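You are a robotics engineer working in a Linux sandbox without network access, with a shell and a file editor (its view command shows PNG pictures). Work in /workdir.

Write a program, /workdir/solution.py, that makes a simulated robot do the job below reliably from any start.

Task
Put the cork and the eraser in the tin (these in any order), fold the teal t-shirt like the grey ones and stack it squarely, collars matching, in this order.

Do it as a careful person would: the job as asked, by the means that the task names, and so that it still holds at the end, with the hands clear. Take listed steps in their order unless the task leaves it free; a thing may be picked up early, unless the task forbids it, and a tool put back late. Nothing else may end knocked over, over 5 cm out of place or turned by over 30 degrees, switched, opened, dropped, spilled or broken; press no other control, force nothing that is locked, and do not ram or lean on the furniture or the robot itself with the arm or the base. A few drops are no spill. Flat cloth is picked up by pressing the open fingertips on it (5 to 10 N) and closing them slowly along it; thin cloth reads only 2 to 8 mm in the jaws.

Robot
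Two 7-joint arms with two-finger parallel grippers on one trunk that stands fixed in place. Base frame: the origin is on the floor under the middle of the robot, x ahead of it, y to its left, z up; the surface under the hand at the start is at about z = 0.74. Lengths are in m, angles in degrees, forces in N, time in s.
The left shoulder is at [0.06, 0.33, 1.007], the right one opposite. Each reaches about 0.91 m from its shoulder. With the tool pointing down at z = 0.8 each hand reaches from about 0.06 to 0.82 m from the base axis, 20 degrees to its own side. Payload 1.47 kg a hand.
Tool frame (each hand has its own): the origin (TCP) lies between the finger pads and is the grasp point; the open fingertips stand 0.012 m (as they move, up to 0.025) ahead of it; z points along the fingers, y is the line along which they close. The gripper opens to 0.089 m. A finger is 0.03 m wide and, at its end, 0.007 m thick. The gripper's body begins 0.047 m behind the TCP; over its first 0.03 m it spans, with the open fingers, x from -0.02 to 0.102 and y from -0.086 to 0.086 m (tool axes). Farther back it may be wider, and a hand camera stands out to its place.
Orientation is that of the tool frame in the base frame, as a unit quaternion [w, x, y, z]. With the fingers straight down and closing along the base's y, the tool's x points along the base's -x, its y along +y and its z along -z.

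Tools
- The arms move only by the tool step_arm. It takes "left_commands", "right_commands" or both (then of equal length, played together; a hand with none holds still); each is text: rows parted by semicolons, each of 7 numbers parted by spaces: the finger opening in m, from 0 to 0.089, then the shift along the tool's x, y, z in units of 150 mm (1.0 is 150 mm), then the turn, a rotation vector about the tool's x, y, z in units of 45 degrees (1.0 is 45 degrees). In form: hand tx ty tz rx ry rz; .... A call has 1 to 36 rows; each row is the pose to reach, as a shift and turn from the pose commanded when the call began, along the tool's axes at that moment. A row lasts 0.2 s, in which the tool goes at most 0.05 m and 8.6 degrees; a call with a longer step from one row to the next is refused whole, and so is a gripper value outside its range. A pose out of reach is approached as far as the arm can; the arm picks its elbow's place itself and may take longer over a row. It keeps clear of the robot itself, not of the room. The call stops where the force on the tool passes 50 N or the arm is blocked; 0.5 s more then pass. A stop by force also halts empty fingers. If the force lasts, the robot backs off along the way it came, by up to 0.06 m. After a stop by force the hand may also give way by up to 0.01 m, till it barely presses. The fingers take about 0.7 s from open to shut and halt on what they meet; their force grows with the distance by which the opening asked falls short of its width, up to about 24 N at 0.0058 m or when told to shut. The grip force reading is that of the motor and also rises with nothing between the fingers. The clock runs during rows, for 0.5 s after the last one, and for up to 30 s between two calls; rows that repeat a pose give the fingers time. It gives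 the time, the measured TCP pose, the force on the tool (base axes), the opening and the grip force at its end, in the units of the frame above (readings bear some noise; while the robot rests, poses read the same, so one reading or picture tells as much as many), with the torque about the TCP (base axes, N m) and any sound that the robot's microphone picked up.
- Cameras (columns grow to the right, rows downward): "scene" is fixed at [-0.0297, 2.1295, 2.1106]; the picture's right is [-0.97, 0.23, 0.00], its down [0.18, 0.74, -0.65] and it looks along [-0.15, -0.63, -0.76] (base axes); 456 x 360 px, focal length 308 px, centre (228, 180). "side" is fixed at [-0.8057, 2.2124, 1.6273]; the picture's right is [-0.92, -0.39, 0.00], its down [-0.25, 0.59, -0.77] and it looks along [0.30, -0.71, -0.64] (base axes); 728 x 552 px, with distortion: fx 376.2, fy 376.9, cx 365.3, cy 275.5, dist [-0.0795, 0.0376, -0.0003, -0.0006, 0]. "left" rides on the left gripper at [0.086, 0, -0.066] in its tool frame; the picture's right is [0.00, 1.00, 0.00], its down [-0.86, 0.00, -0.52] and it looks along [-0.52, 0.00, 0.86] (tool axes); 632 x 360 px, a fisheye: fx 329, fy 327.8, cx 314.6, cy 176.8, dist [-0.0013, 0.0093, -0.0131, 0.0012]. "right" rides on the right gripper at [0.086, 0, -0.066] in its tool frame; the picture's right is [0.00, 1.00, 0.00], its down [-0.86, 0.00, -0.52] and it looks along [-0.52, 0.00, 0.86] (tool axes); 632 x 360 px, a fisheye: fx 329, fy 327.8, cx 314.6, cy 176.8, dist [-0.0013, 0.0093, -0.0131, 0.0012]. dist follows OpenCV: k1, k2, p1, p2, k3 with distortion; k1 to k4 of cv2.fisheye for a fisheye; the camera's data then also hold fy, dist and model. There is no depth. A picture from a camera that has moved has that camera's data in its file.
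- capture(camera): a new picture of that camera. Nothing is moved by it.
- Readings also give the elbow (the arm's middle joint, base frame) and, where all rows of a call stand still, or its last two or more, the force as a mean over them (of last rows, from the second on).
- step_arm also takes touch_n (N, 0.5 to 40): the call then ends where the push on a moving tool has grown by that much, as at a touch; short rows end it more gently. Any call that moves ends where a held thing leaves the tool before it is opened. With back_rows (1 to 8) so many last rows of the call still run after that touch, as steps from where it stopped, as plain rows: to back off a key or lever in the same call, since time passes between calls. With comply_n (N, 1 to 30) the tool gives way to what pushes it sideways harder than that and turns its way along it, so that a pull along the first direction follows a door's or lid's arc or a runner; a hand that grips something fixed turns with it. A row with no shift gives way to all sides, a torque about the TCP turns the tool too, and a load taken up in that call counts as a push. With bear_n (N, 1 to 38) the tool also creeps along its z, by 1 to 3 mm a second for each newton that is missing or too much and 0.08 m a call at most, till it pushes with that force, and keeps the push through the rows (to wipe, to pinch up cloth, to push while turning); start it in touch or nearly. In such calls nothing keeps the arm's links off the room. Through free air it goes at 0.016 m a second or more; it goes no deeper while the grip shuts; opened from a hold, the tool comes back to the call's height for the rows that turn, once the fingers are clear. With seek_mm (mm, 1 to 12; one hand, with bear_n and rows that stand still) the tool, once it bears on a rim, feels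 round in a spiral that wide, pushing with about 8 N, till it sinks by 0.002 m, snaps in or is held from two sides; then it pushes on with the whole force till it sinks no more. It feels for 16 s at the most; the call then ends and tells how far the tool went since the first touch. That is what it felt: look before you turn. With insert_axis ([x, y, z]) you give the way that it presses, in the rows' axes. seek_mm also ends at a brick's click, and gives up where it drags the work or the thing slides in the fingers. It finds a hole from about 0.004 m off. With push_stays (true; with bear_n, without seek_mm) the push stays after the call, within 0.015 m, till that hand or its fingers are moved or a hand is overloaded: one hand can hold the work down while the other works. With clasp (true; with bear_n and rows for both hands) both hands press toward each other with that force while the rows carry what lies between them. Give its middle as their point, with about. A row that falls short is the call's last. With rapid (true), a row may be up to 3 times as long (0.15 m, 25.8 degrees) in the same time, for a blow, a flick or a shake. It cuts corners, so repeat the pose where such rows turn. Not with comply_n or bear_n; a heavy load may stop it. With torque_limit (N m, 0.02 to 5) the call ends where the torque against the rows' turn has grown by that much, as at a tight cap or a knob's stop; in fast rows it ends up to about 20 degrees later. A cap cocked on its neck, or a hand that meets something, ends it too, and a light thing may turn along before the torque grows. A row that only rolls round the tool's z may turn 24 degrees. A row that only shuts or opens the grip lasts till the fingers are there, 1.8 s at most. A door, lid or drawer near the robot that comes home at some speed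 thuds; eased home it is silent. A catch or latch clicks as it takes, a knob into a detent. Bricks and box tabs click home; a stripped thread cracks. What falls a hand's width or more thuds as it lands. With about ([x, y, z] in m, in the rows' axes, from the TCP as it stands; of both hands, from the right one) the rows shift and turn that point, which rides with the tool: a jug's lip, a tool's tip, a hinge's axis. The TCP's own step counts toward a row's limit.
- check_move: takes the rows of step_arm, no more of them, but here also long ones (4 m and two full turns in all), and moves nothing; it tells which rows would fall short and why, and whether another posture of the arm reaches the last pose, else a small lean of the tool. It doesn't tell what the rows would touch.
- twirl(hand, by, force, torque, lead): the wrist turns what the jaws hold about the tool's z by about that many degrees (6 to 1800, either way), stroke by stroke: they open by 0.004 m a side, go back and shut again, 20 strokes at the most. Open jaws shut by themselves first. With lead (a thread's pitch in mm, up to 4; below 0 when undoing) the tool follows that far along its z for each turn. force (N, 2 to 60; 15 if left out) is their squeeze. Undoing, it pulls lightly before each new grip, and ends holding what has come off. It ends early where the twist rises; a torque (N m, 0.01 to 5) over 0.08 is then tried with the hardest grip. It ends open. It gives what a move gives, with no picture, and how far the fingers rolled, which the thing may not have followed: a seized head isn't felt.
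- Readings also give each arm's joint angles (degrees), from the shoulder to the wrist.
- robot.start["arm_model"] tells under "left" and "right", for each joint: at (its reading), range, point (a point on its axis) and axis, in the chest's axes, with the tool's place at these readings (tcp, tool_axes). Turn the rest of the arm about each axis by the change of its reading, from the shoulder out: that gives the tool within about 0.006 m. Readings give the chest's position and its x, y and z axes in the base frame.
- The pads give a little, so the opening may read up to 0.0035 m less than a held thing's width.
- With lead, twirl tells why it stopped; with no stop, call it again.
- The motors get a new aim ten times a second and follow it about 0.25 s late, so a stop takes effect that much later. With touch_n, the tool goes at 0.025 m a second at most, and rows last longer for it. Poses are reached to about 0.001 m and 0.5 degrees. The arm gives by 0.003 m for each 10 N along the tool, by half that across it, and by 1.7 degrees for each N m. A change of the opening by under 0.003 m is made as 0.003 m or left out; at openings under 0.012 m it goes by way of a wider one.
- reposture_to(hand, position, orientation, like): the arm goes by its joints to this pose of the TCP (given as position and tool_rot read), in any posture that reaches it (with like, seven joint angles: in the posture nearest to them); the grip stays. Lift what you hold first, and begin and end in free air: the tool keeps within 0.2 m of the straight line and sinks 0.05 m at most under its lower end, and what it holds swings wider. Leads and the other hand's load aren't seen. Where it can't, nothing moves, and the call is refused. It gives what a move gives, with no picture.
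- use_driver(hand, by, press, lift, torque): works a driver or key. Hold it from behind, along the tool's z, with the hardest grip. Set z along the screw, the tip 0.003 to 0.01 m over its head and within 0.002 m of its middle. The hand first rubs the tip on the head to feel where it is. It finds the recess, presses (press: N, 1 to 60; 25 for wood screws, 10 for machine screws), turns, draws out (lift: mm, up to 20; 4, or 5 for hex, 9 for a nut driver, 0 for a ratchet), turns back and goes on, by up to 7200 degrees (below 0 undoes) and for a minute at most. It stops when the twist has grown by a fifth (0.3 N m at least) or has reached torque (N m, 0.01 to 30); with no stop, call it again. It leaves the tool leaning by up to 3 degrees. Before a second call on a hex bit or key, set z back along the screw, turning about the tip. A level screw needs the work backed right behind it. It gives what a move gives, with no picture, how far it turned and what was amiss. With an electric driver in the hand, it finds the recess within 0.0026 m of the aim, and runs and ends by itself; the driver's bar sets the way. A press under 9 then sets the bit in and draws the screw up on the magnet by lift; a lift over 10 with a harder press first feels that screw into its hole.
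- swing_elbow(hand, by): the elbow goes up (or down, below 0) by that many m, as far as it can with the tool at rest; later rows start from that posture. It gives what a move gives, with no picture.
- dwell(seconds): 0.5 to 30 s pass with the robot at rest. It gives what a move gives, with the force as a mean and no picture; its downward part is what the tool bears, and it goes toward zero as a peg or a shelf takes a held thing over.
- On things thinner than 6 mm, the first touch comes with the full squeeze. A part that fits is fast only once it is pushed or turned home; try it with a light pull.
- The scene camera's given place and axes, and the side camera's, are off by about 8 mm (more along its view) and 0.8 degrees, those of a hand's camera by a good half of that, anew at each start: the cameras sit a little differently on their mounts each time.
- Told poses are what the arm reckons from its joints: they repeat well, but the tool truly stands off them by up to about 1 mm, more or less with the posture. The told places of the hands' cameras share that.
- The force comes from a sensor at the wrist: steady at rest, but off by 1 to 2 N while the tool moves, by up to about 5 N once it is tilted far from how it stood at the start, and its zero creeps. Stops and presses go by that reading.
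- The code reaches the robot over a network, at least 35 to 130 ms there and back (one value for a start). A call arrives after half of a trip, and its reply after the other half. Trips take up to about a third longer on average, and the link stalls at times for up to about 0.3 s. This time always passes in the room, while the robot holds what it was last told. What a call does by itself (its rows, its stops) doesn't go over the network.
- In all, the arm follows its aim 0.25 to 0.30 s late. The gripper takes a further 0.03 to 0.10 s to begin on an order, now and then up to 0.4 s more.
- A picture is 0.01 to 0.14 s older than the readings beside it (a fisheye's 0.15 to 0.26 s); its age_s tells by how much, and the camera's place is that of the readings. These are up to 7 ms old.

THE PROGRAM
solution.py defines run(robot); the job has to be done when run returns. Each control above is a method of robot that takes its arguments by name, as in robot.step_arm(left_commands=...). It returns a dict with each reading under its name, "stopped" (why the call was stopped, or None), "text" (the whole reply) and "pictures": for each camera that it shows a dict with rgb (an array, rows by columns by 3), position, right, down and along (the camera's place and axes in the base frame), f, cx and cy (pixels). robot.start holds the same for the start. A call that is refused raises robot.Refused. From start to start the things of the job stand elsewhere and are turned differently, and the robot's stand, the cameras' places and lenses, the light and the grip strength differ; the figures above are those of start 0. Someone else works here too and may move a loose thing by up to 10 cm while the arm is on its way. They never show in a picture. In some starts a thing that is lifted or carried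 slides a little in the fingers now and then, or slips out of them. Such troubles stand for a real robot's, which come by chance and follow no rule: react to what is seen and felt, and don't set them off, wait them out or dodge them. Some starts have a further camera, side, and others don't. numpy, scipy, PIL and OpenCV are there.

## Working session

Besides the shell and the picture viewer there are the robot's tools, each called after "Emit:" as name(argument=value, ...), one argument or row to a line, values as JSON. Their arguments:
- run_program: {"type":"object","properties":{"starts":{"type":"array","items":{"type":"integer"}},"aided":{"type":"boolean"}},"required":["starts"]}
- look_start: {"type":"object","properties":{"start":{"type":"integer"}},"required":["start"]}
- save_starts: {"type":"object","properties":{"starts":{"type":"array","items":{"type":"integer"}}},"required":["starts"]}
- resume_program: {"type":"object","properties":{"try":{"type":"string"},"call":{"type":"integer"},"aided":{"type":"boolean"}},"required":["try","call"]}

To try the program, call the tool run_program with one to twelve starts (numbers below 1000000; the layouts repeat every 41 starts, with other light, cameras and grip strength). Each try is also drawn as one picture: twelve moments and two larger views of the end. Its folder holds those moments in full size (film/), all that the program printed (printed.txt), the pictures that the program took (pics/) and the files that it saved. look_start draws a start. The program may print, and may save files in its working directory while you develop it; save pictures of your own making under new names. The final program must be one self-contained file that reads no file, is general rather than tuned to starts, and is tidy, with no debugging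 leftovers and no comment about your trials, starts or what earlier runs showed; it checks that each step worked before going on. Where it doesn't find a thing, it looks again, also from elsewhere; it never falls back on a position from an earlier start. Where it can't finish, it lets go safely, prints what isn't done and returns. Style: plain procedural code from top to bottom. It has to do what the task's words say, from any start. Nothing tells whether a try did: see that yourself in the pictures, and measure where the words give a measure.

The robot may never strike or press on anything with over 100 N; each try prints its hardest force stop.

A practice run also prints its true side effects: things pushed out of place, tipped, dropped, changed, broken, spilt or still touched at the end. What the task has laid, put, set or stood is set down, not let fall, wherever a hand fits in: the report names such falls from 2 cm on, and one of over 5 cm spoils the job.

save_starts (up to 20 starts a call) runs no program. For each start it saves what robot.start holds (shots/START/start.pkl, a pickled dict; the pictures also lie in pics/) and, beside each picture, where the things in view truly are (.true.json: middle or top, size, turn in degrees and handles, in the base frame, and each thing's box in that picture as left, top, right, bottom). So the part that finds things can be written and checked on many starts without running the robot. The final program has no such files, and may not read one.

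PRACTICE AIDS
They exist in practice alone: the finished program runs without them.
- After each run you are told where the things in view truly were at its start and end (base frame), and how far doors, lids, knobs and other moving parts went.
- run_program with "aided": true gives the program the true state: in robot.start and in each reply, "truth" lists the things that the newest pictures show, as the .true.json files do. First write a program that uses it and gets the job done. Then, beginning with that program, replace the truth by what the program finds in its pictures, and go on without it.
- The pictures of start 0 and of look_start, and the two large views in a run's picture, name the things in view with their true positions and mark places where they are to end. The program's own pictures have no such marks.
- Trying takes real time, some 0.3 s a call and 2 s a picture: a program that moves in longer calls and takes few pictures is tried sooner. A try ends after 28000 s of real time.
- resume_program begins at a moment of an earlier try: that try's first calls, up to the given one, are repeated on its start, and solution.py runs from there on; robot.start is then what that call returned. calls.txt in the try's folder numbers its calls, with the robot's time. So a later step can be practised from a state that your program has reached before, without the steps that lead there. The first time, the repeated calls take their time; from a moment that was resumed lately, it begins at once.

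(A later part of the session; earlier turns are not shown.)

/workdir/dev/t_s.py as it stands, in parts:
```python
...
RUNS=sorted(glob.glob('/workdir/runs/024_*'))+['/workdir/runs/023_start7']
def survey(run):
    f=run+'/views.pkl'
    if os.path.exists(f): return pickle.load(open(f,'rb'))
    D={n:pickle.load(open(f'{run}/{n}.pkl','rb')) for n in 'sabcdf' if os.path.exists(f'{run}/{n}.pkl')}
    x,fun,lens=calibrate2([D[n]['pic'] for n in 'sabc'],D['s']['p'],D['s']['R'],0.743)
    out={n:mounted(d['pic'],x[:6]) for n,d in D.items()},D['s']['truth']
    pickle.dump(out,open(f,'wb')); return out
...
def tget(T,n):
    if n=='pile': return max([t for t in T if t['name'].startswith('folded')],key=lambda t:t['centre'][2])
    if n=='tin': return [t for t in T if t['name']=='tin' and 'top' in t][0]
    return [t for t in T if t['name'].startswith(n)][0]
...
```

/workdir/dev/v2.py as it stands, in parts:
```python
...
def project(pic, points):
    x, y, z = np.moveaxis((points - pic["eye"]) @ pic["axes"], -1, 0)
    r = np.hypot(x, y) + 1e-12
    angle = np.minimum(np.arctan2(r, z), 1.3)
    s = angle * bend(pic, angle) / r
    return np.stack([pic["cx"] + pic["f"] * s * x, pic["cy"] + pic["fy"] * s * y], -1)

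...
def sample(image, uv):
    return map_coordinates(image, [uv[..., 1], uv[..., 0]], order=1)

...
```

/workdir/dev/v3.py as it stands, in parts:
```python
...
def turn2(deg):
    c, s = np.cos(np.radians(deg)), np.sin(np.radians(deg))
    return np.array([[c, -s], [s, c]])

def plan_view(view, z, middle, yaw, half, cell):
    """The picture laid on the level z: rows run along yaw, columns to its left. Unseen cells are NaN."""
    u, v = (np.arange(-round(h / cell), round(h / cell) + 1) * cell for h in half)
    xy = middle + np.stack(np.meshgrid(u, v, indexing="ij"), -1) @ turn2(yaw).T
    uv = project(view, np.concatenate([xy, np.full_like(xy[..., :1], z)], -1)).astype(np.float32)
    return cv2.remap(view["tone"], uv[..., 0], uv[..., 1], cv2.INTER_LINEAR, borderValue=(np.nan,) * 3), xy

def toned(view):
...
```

View /workdir/dev/m.jpg

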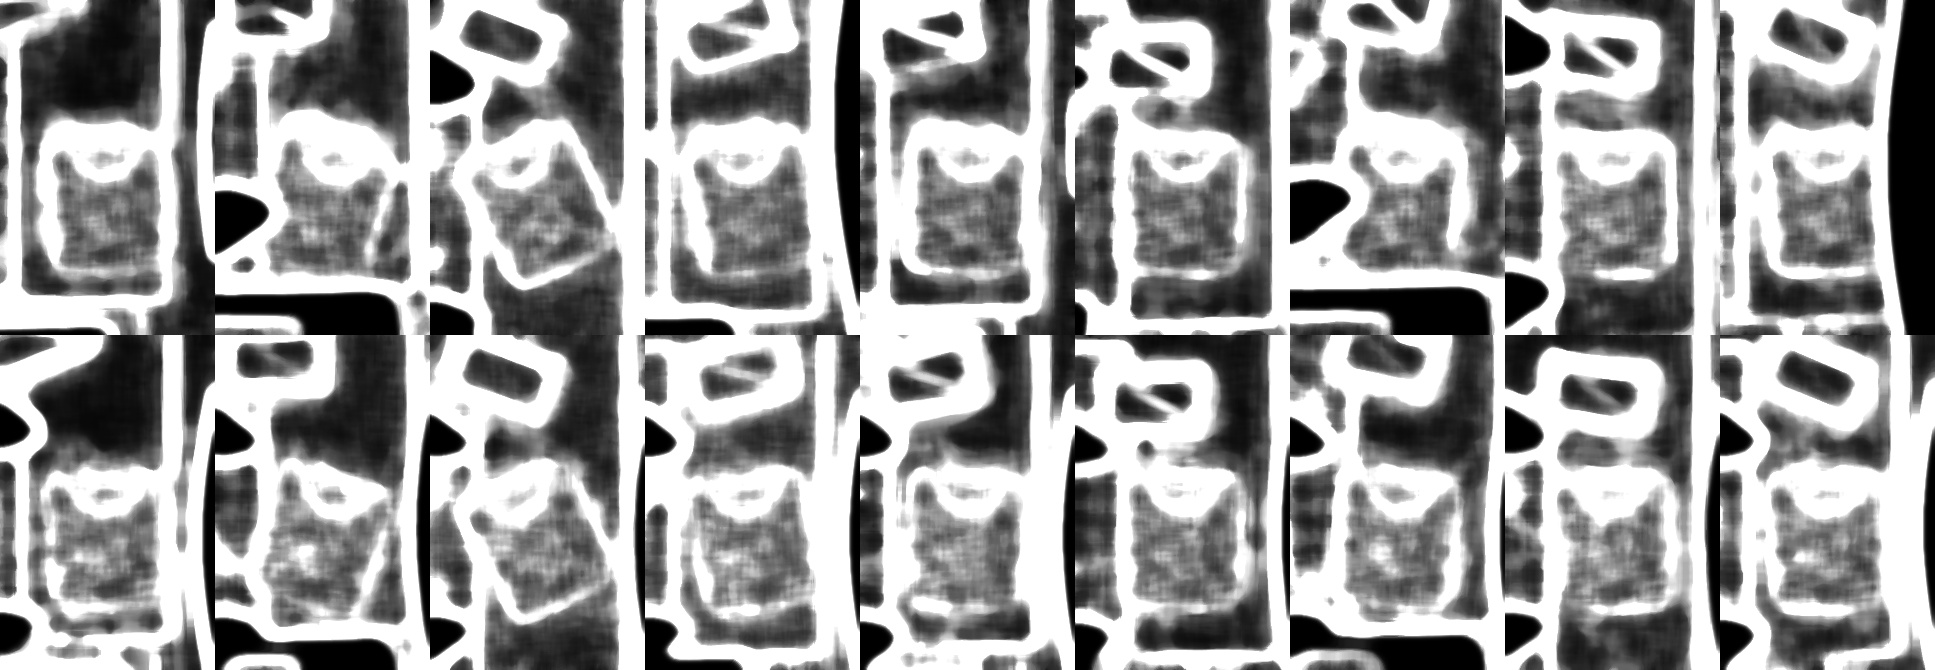

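```bash
cd /workdir/dev && cat > t_p2.py <<'EOF'
from t_s import *; from v3 import *
out=[]
for z in (0.768,0.774,0.78):
    A=[];G=[]
    for r in RUNS:
        V,T=survey(r); p=tget(T,'pile')
        for n in 'cd':
            tone,xy=plan_view(toned(V[n]),z,np.array(p['centre'][:2]),p['yaw']+90,(0.14,0.12),0.0005)
            g=tone.mean(2); A.append(g-np.nanmedian(g[150:400,150:330]))
            G.append(np.minimum(np.hypot(*np.gradient(g)),0.015))
    a=np.nanmean(A,0); g=np.nanmean(G,0)
    out+=[np.clip(160+a*500,0,255)[::-1,::-1]] if z==0.774 else []
    out+=[np.clip(g*20000,0,255)[::-1,::-1]]
ims=[]
for o in out:
    im=cv2.cvtColor(np.nan_to_num(o).astype(np.uint8),cv2.COLOR_GRAY2BGR)
    im[0::40,::4]=(0,0,255); im[::4,0::40]=(0,0,255); im[280,::2]=(0,255,0); im[::2,240]=(0,255,0); ims.append(im)
cv2.imwrite('m.jpg',np.hstack(ims))
EOF
python3 t_p2.py 2>/dev/null
```

```text
(no output)
```

View /workdir/dev/m.jpg

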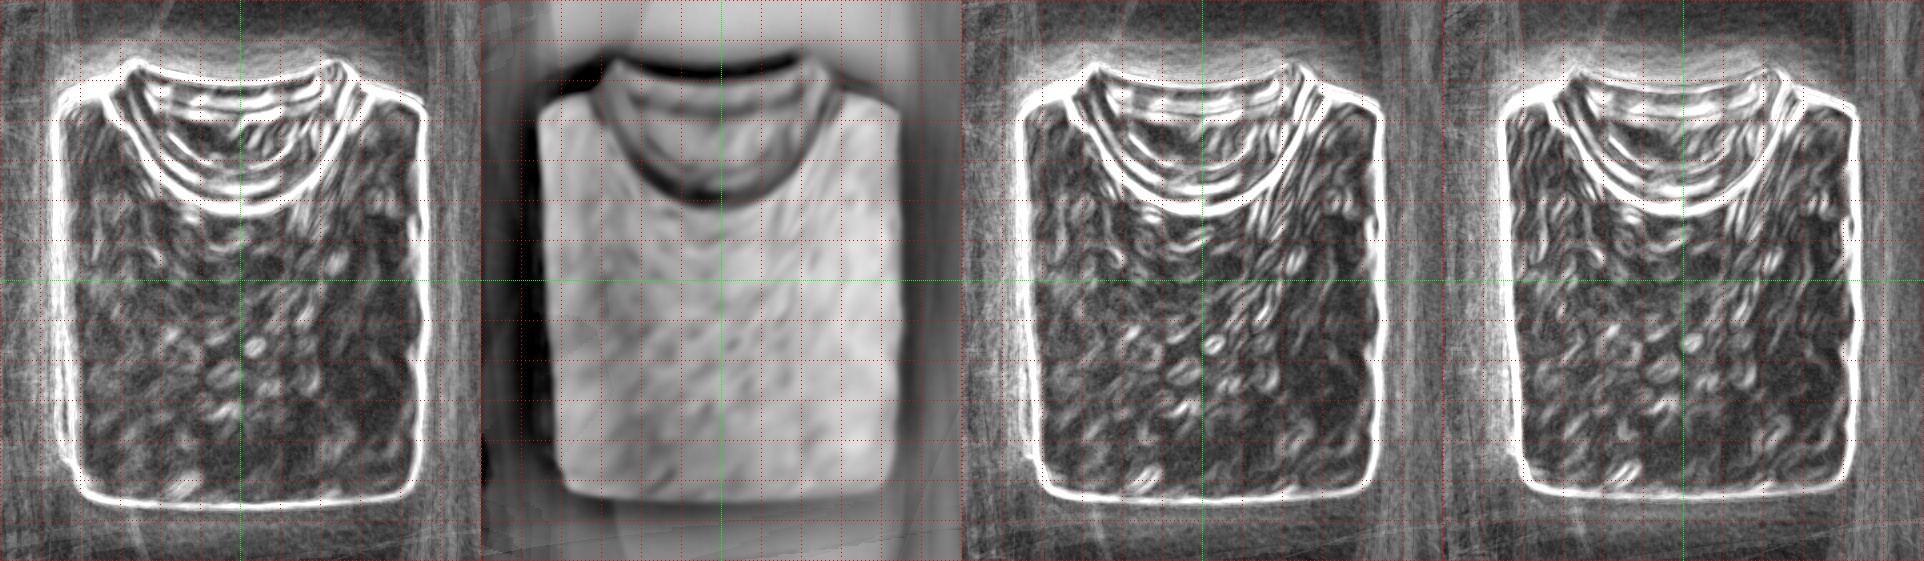

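```bash
cd /workdir/dev && cat >> v3.py <<'EOF'

from scipy.optimize import minimize
def folded_outline(length, width):
    """Points round a folded t-shirt and its collar, and the way to the darker side at each."""
    rim = np.array([(0.44, 0.33), (0.39, 0.5), (-0.43, 0.48), (-0.5, 0.38), (-0.5, -0.38), (-0.43, -0.48), (0.39, -0.5), (0.44, -0.33),
                    (0.28, -0.27), (0.2, -0.17), (0.16, -0.06), (0.16, 0.06), (0.2, 0.17), (0.28, 0.27), (0.44, 0.33)]) * [length, width]
    points, ways = [], []
    for a, b in zip(rim[:-1], rim[1:]):
        n = int(np.linalg.norm(b - a) / 0.003)
        points += list(np.linspace(a, b, n, endpoint=False))
        ways += [np.array([b[1] - a[1], a[0] - b[0]]) / np.linalg.norm(b - a)] * n
    return np.array(points), np.array(ways)

def pile_search(views, z, middle, half, size, yaws, cell=0.003, soft=0.012):
    points, ways = folded_outline(*size)
    k = int(size[0] / 2 / cell) + 3
    kernel = np.zeros((2 * k + 1, 2 * k + 1, 2), np.float32)
    np.add.at(kernel, tuple((np.round(points / cell).astype(int) + k).T), -ways / len(points))
    best = (-1,)
    for yaw in yaws:
        score = 0
        for view in views:
            tone, xy = plan_view(view, z, middle, yaw, half, cell)
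            g = np.nan_to_num(np.stack(np.gradient(tone.mean(2)), -1))
            g /= np.sqrt((g * g).sum(2, keepdims=True) + soft ** 2)
            score = score + cv2.filter2D(g[..., 0], -1, kernel[..., 0]) + cv2.filter2D(g[..., 1], -1, kernel[..., 1])
        i = np.unravel_index(score.argmax(), score.shape)
        if score[i] / len(views) > best[0]:
            best = (score[i] / len(views), xy[i], yaw)
    return best

def pile_refine(views, middle, yaw, z, size):
    points, ways = folded_outline(*size)
    greys = [v["tone"].mean(2) for v in views]
    start = np.array([*middle, yaw, z, 1, 1]); unit = np.array([0.004, 0.004, 2, 0.005, 0.03, 0.03])
    def cost(x):
        px, py, a, h, su, sv = start + x * unit
        total = 0
        for view, grey in zip(views, greys):
            inner, outer = (sample(grey, project(view, np.c_[(points * [su, sv] + d * ways) @ turn2(a).T + [px, py], np.full(len(points), h)])) for d in (-0.0025, 0.0025))
            total += np.tanh(np.nan_to_num(inner - outer) / 0.1).mean()
        return -total / len(views) + 0.002 * (x[3:] ** 2).sum()
    fit = minimize(cost, np.zeros(6), method="Powell", bounds=[(-4, 4)] * 6, options={"xtol": 0.03})
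    fit = minimize(cost, np.zeros(6), method="Nelder-Mead", options={"initial_simplex": np.vstack([np.zeros(6), np.eye(6)]), "xatol": 0.03})
    return -fit.fun, start + fit.x * unit
EOF
cat > t_p.py <<'EOF'
from t_s import *; from v3 import *
import time
np.set_printoptions(precision=1,suppress=True,linewidth=200)
for r in RUNS:
    V,T=survey(r); p=tget(T,'pile'); s=r.split('start')[1]
    for ns in ('c','d','cd'):
        vs=[toned(V[n]) for n in ns]; t0=time.time()
        sc,c,yaw=pile_search(vs,0.776,np.array([0.45,-0.35]),(0.32,0.32),(0.22,0.18),range(-180,180,5))
        sc2=pile_search(vs,0.776,np.array([0.45,-0.35]),(0.32,0.32),(0.22,0.18),range(yaw+40,yaw+320,5))[0] if ns!='cd' else 0
        print(s,ns,'%.2f/%.2f'%(sc,sc2),(c-p['centre'][:2])*1000,(yaw-p['yaw']-90),end=' | ')
    t0=time.time()
    sc,x=pile_refine(vs,c,yaw,0.776,(0.22,0.18))
    print('%.2f'%sc,(x[:2]-p['centre'][:2])*1000,'%.1f z %.4f'%(x[2]-p['yaw']-90,x[3]),x[4:]*[220,180],'%.1fs'%(time.time()-t0))
EOF
python3 t_p.py
```

```text
0 c 0.74/0.55 [ 3.9 -2.1] 3.0 | 0 d 0.70/0.49 [ 3.9 -2.1] 3.0 | 0 cd 0.72/0.00 [ 3.9 -2.1] 3.0 | 0.83 [1.  0.1] 1.2 z 0.7745 [217.2 177.5] 0.2s
11 c 0.59/0.54 [ 3.3 -2.1] 3.0 | 11 d 0.62/0.50 [ 0.4 -1.3] 3.0 | 11 cd 0.60/0.00 [ 0.4 -1.3] 3.0 | 0.71 [0.4 0.1] 1.0 z 0.7731 [219.  179.5] 0.1s
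15 c 0.77/0.50 [-0.7  0.2] 0.0 | 15 d 0.62/0.50 [0.7 4.2] 0.0 | 15 cd 0.68/0.00 [-0.7  0.2] 0.0 | 0.82 [-0.7  0. ] 1.3 z 0.7748 [217.2 177.5] 0.2s
19 c 0.81/0.53 [ 0.8 -1.3] 2.0 | 19 d 0.73/0.43 [ 0.8 -1.3] 2.0 | 19 cd 0.77/0.00 [ 0.8 -1.3] 2.0 | 0.79 [-0.2 -0. ] 1.6 z 0.7755 [216.  177.7] 0.2s
2 c 0.82/0.61 [ 0.3 -0.2] 0.0 | 2 d 0.68/0.48 [ 0.3 -0.2] 0.0 | 2 cd 0.75/0.00 [ 0.3 -0.2] 0.0 | 0.82 [0.6 0.7] 1.3 z 0.7766 [216.9 177.1] 0.1s
27 c 0.80/0.61 [ 2. -1.] 2.0 | 27 d 0.74/0.54 [2. 2.] 2.0 | 27 cd 0.77/0.00 [2. 2.] 2.0 | 0.82 [0.1 0.2] 1.0 z 0.7766 [216.5 177. ] 0.2s
30 c 0.69/0.55 [ 2.  -1.7] 2.0 | 30 d 0.77/0.58 [2.2 1.2] 2.0 | 30 cd 0.72/0.00 [2.2 1.2] 2.0 | 0.76 [ 0.7 -0.3] 1.1 z 0.7733 [219.  178.6] 0.2s
36 c 0.68/0.58 [0. 8.] -1.0 | 36 d 0.70/0.61 [0. 5.] -1.0 | 36 cd 0.67/0.00 [-0.7 -0.1] 4.0 | 0.79 [-1.3  0.2] 1.5 z 0.7749 [217.7 178.8] 0.2s
7 c 0.57/0.46 [ 4.4 -3.5] 4.0 | 7 d 0.67/0.55 [ 1.1 -0.8] 4.0 | 7 cd 0.59/0.00 [ 1.1 -0.8] 4.0 | 0.75 [-0.  -0.7] 1.2 z 0.7723 [219.7 178.1] 0.1s
```

```bash
cd /workdir/dev && cat > t_o.py <<'EOF'
from t_s import *; from v3 import *
np.set_printoptions(precision=2,suppress=True,linewidth=200)
rows=[[],[],[],[]]
for r in RUNS[:6]:
    V,T=survey(r); sh=np.array(tget(T,'teal')['centre'][:2]); s=r.split('start')[1]
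    v=toned(V['b'])
    tone,xy=plan_view(v,0.756,sh+[-0.08,0.05],0,(0.2,0.48),0.003)
    a,b=tone[...,0]-tone[...,1],tone[...,1]-tone[...,2]; l=tone.mean(2)
    mat=(np.abs(np.abs(xy[...,1]-sh[1])-0.23)<0.05)&(np.abs(xy[...,0]-sh[0]+0.11)<0.11)
    ref=[np.nanmedian(f[mat]) for f in (a,b,l)]
    for k,f in enumerate((a,b,l)): rows[k].append(np.nan_to_num(np.clip(128+(f-ref[k])*250,0,255))[::-1,::-1].astype(np.uint8)[...,None].repeat(3,2))
    rows[3].append(np.nan_to_num(np.exp(tone))[::-1,::-1,::-1].clip(0,255).astype(np.uint8))
for r in RUNS:
    V,T=survey(r); sh=np.array(tget(T,'teal')['centre'][:2]); s=r.split('start')[1]
    for n,nm,hz in (('c','cork',0.0175),('b','eraser',0.008),('a','eraser',0.008)):
        v=toned(V[n]); P=np.array(tget(T,nm)['centre'])+[0,0,hz]
        tone,xy=plan_view(v,P[2],P[:2],0,(0.05,0.05),0.002)
        F=np.stack([tone[...,0]-tone[...,1],tone[...,1]-tone[...,2],tone.mean(2)],-1)
        print(s,nm,np.nanmedian(F[22:29,22:29],(0,1))-np.nanmedian(F,(0,1)),np.nanmedian(F,(0,1)),end=' | ')
    print()
cv2.imwrite('m.jpg',np.vstack([np.hstack(r) for r in rows]))
EOF
python3 t_o.py 2>/dev/null
```

```text
0 cork [0.1  0.37 0.11] [0.39 0.41 4.49] | 0 eraser [nan nan nan] [0.37 0.34 4.61] | 0 eraser [ 0.23 -0.29  0.39] [0.37 0.32 4.64] | 
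11 cork [nan nan nan] [0.33 0.33 4.75] | 11 eraser [ 0.18 -0.2   0.34] [0.31 0.25 4.89] | 11 eraser [nan nan nan] [nan nan nan] | 
15 cork [0.11 0.38 0.03] [0.31 0.29 4.76] | 15 eraser [ 0.2  -0.24  0.36] [0.3  0.25 4.87] | 15 eraser [nan nan nan] [nan nan nan] | 
19 cork [0.11 0.37 0.07] [0.32 0.32 4.6 ] | 19 eraser [ 0.24 -0.22  0.3 ] [0.3  0.27 4.89] | 19 eraser [ 0.24 -0.24  0.38] [0.31 0.28 4.74] | 
2 cork [0.1  0.38 0.11] [0.37 0.44 4.48] | 2 eraser [ 0.24 -0.15  0.39] [0.35 0.23 4.71] | 2 eraser [nan nan nan] [0.37 0.44 4.53] | 
27 cork [0.1  0.38 0.12] [0.33 0.32 4.57] | 27 eraser [ 0.24 -0.25  0.35] [0.32 0.27 4.84] | 27 eraser [ 0.24 -0.24  0.35] [0.32 0.27 4.8 ] | 
30 cork [0.1  0.34 0.04] [0.33 0.31 4.73] | 30 eraser [ 0.23 -0.27  0.38] [0.34 0.31 4.69] | 30 eraser [nan nan nan] [0.34 0.32 4.67] | 
36 cork [nan nan nan] [0.34 0.39 4.49] | 36 eraser [nan nan nan] [0.33 0.37 4.65] | 36 eraser [nan nan nan] [0.35 0.4  4.46] | 
7 cork [0.1  0.39 0.04] [0.31 0.37 4.58] | 7 eraser [ 0.24 -0.19  0.39] [0.3  0.25 4.69] | 7 eraser [nan nan nan] [0.3  0.32 4.71] | 
```

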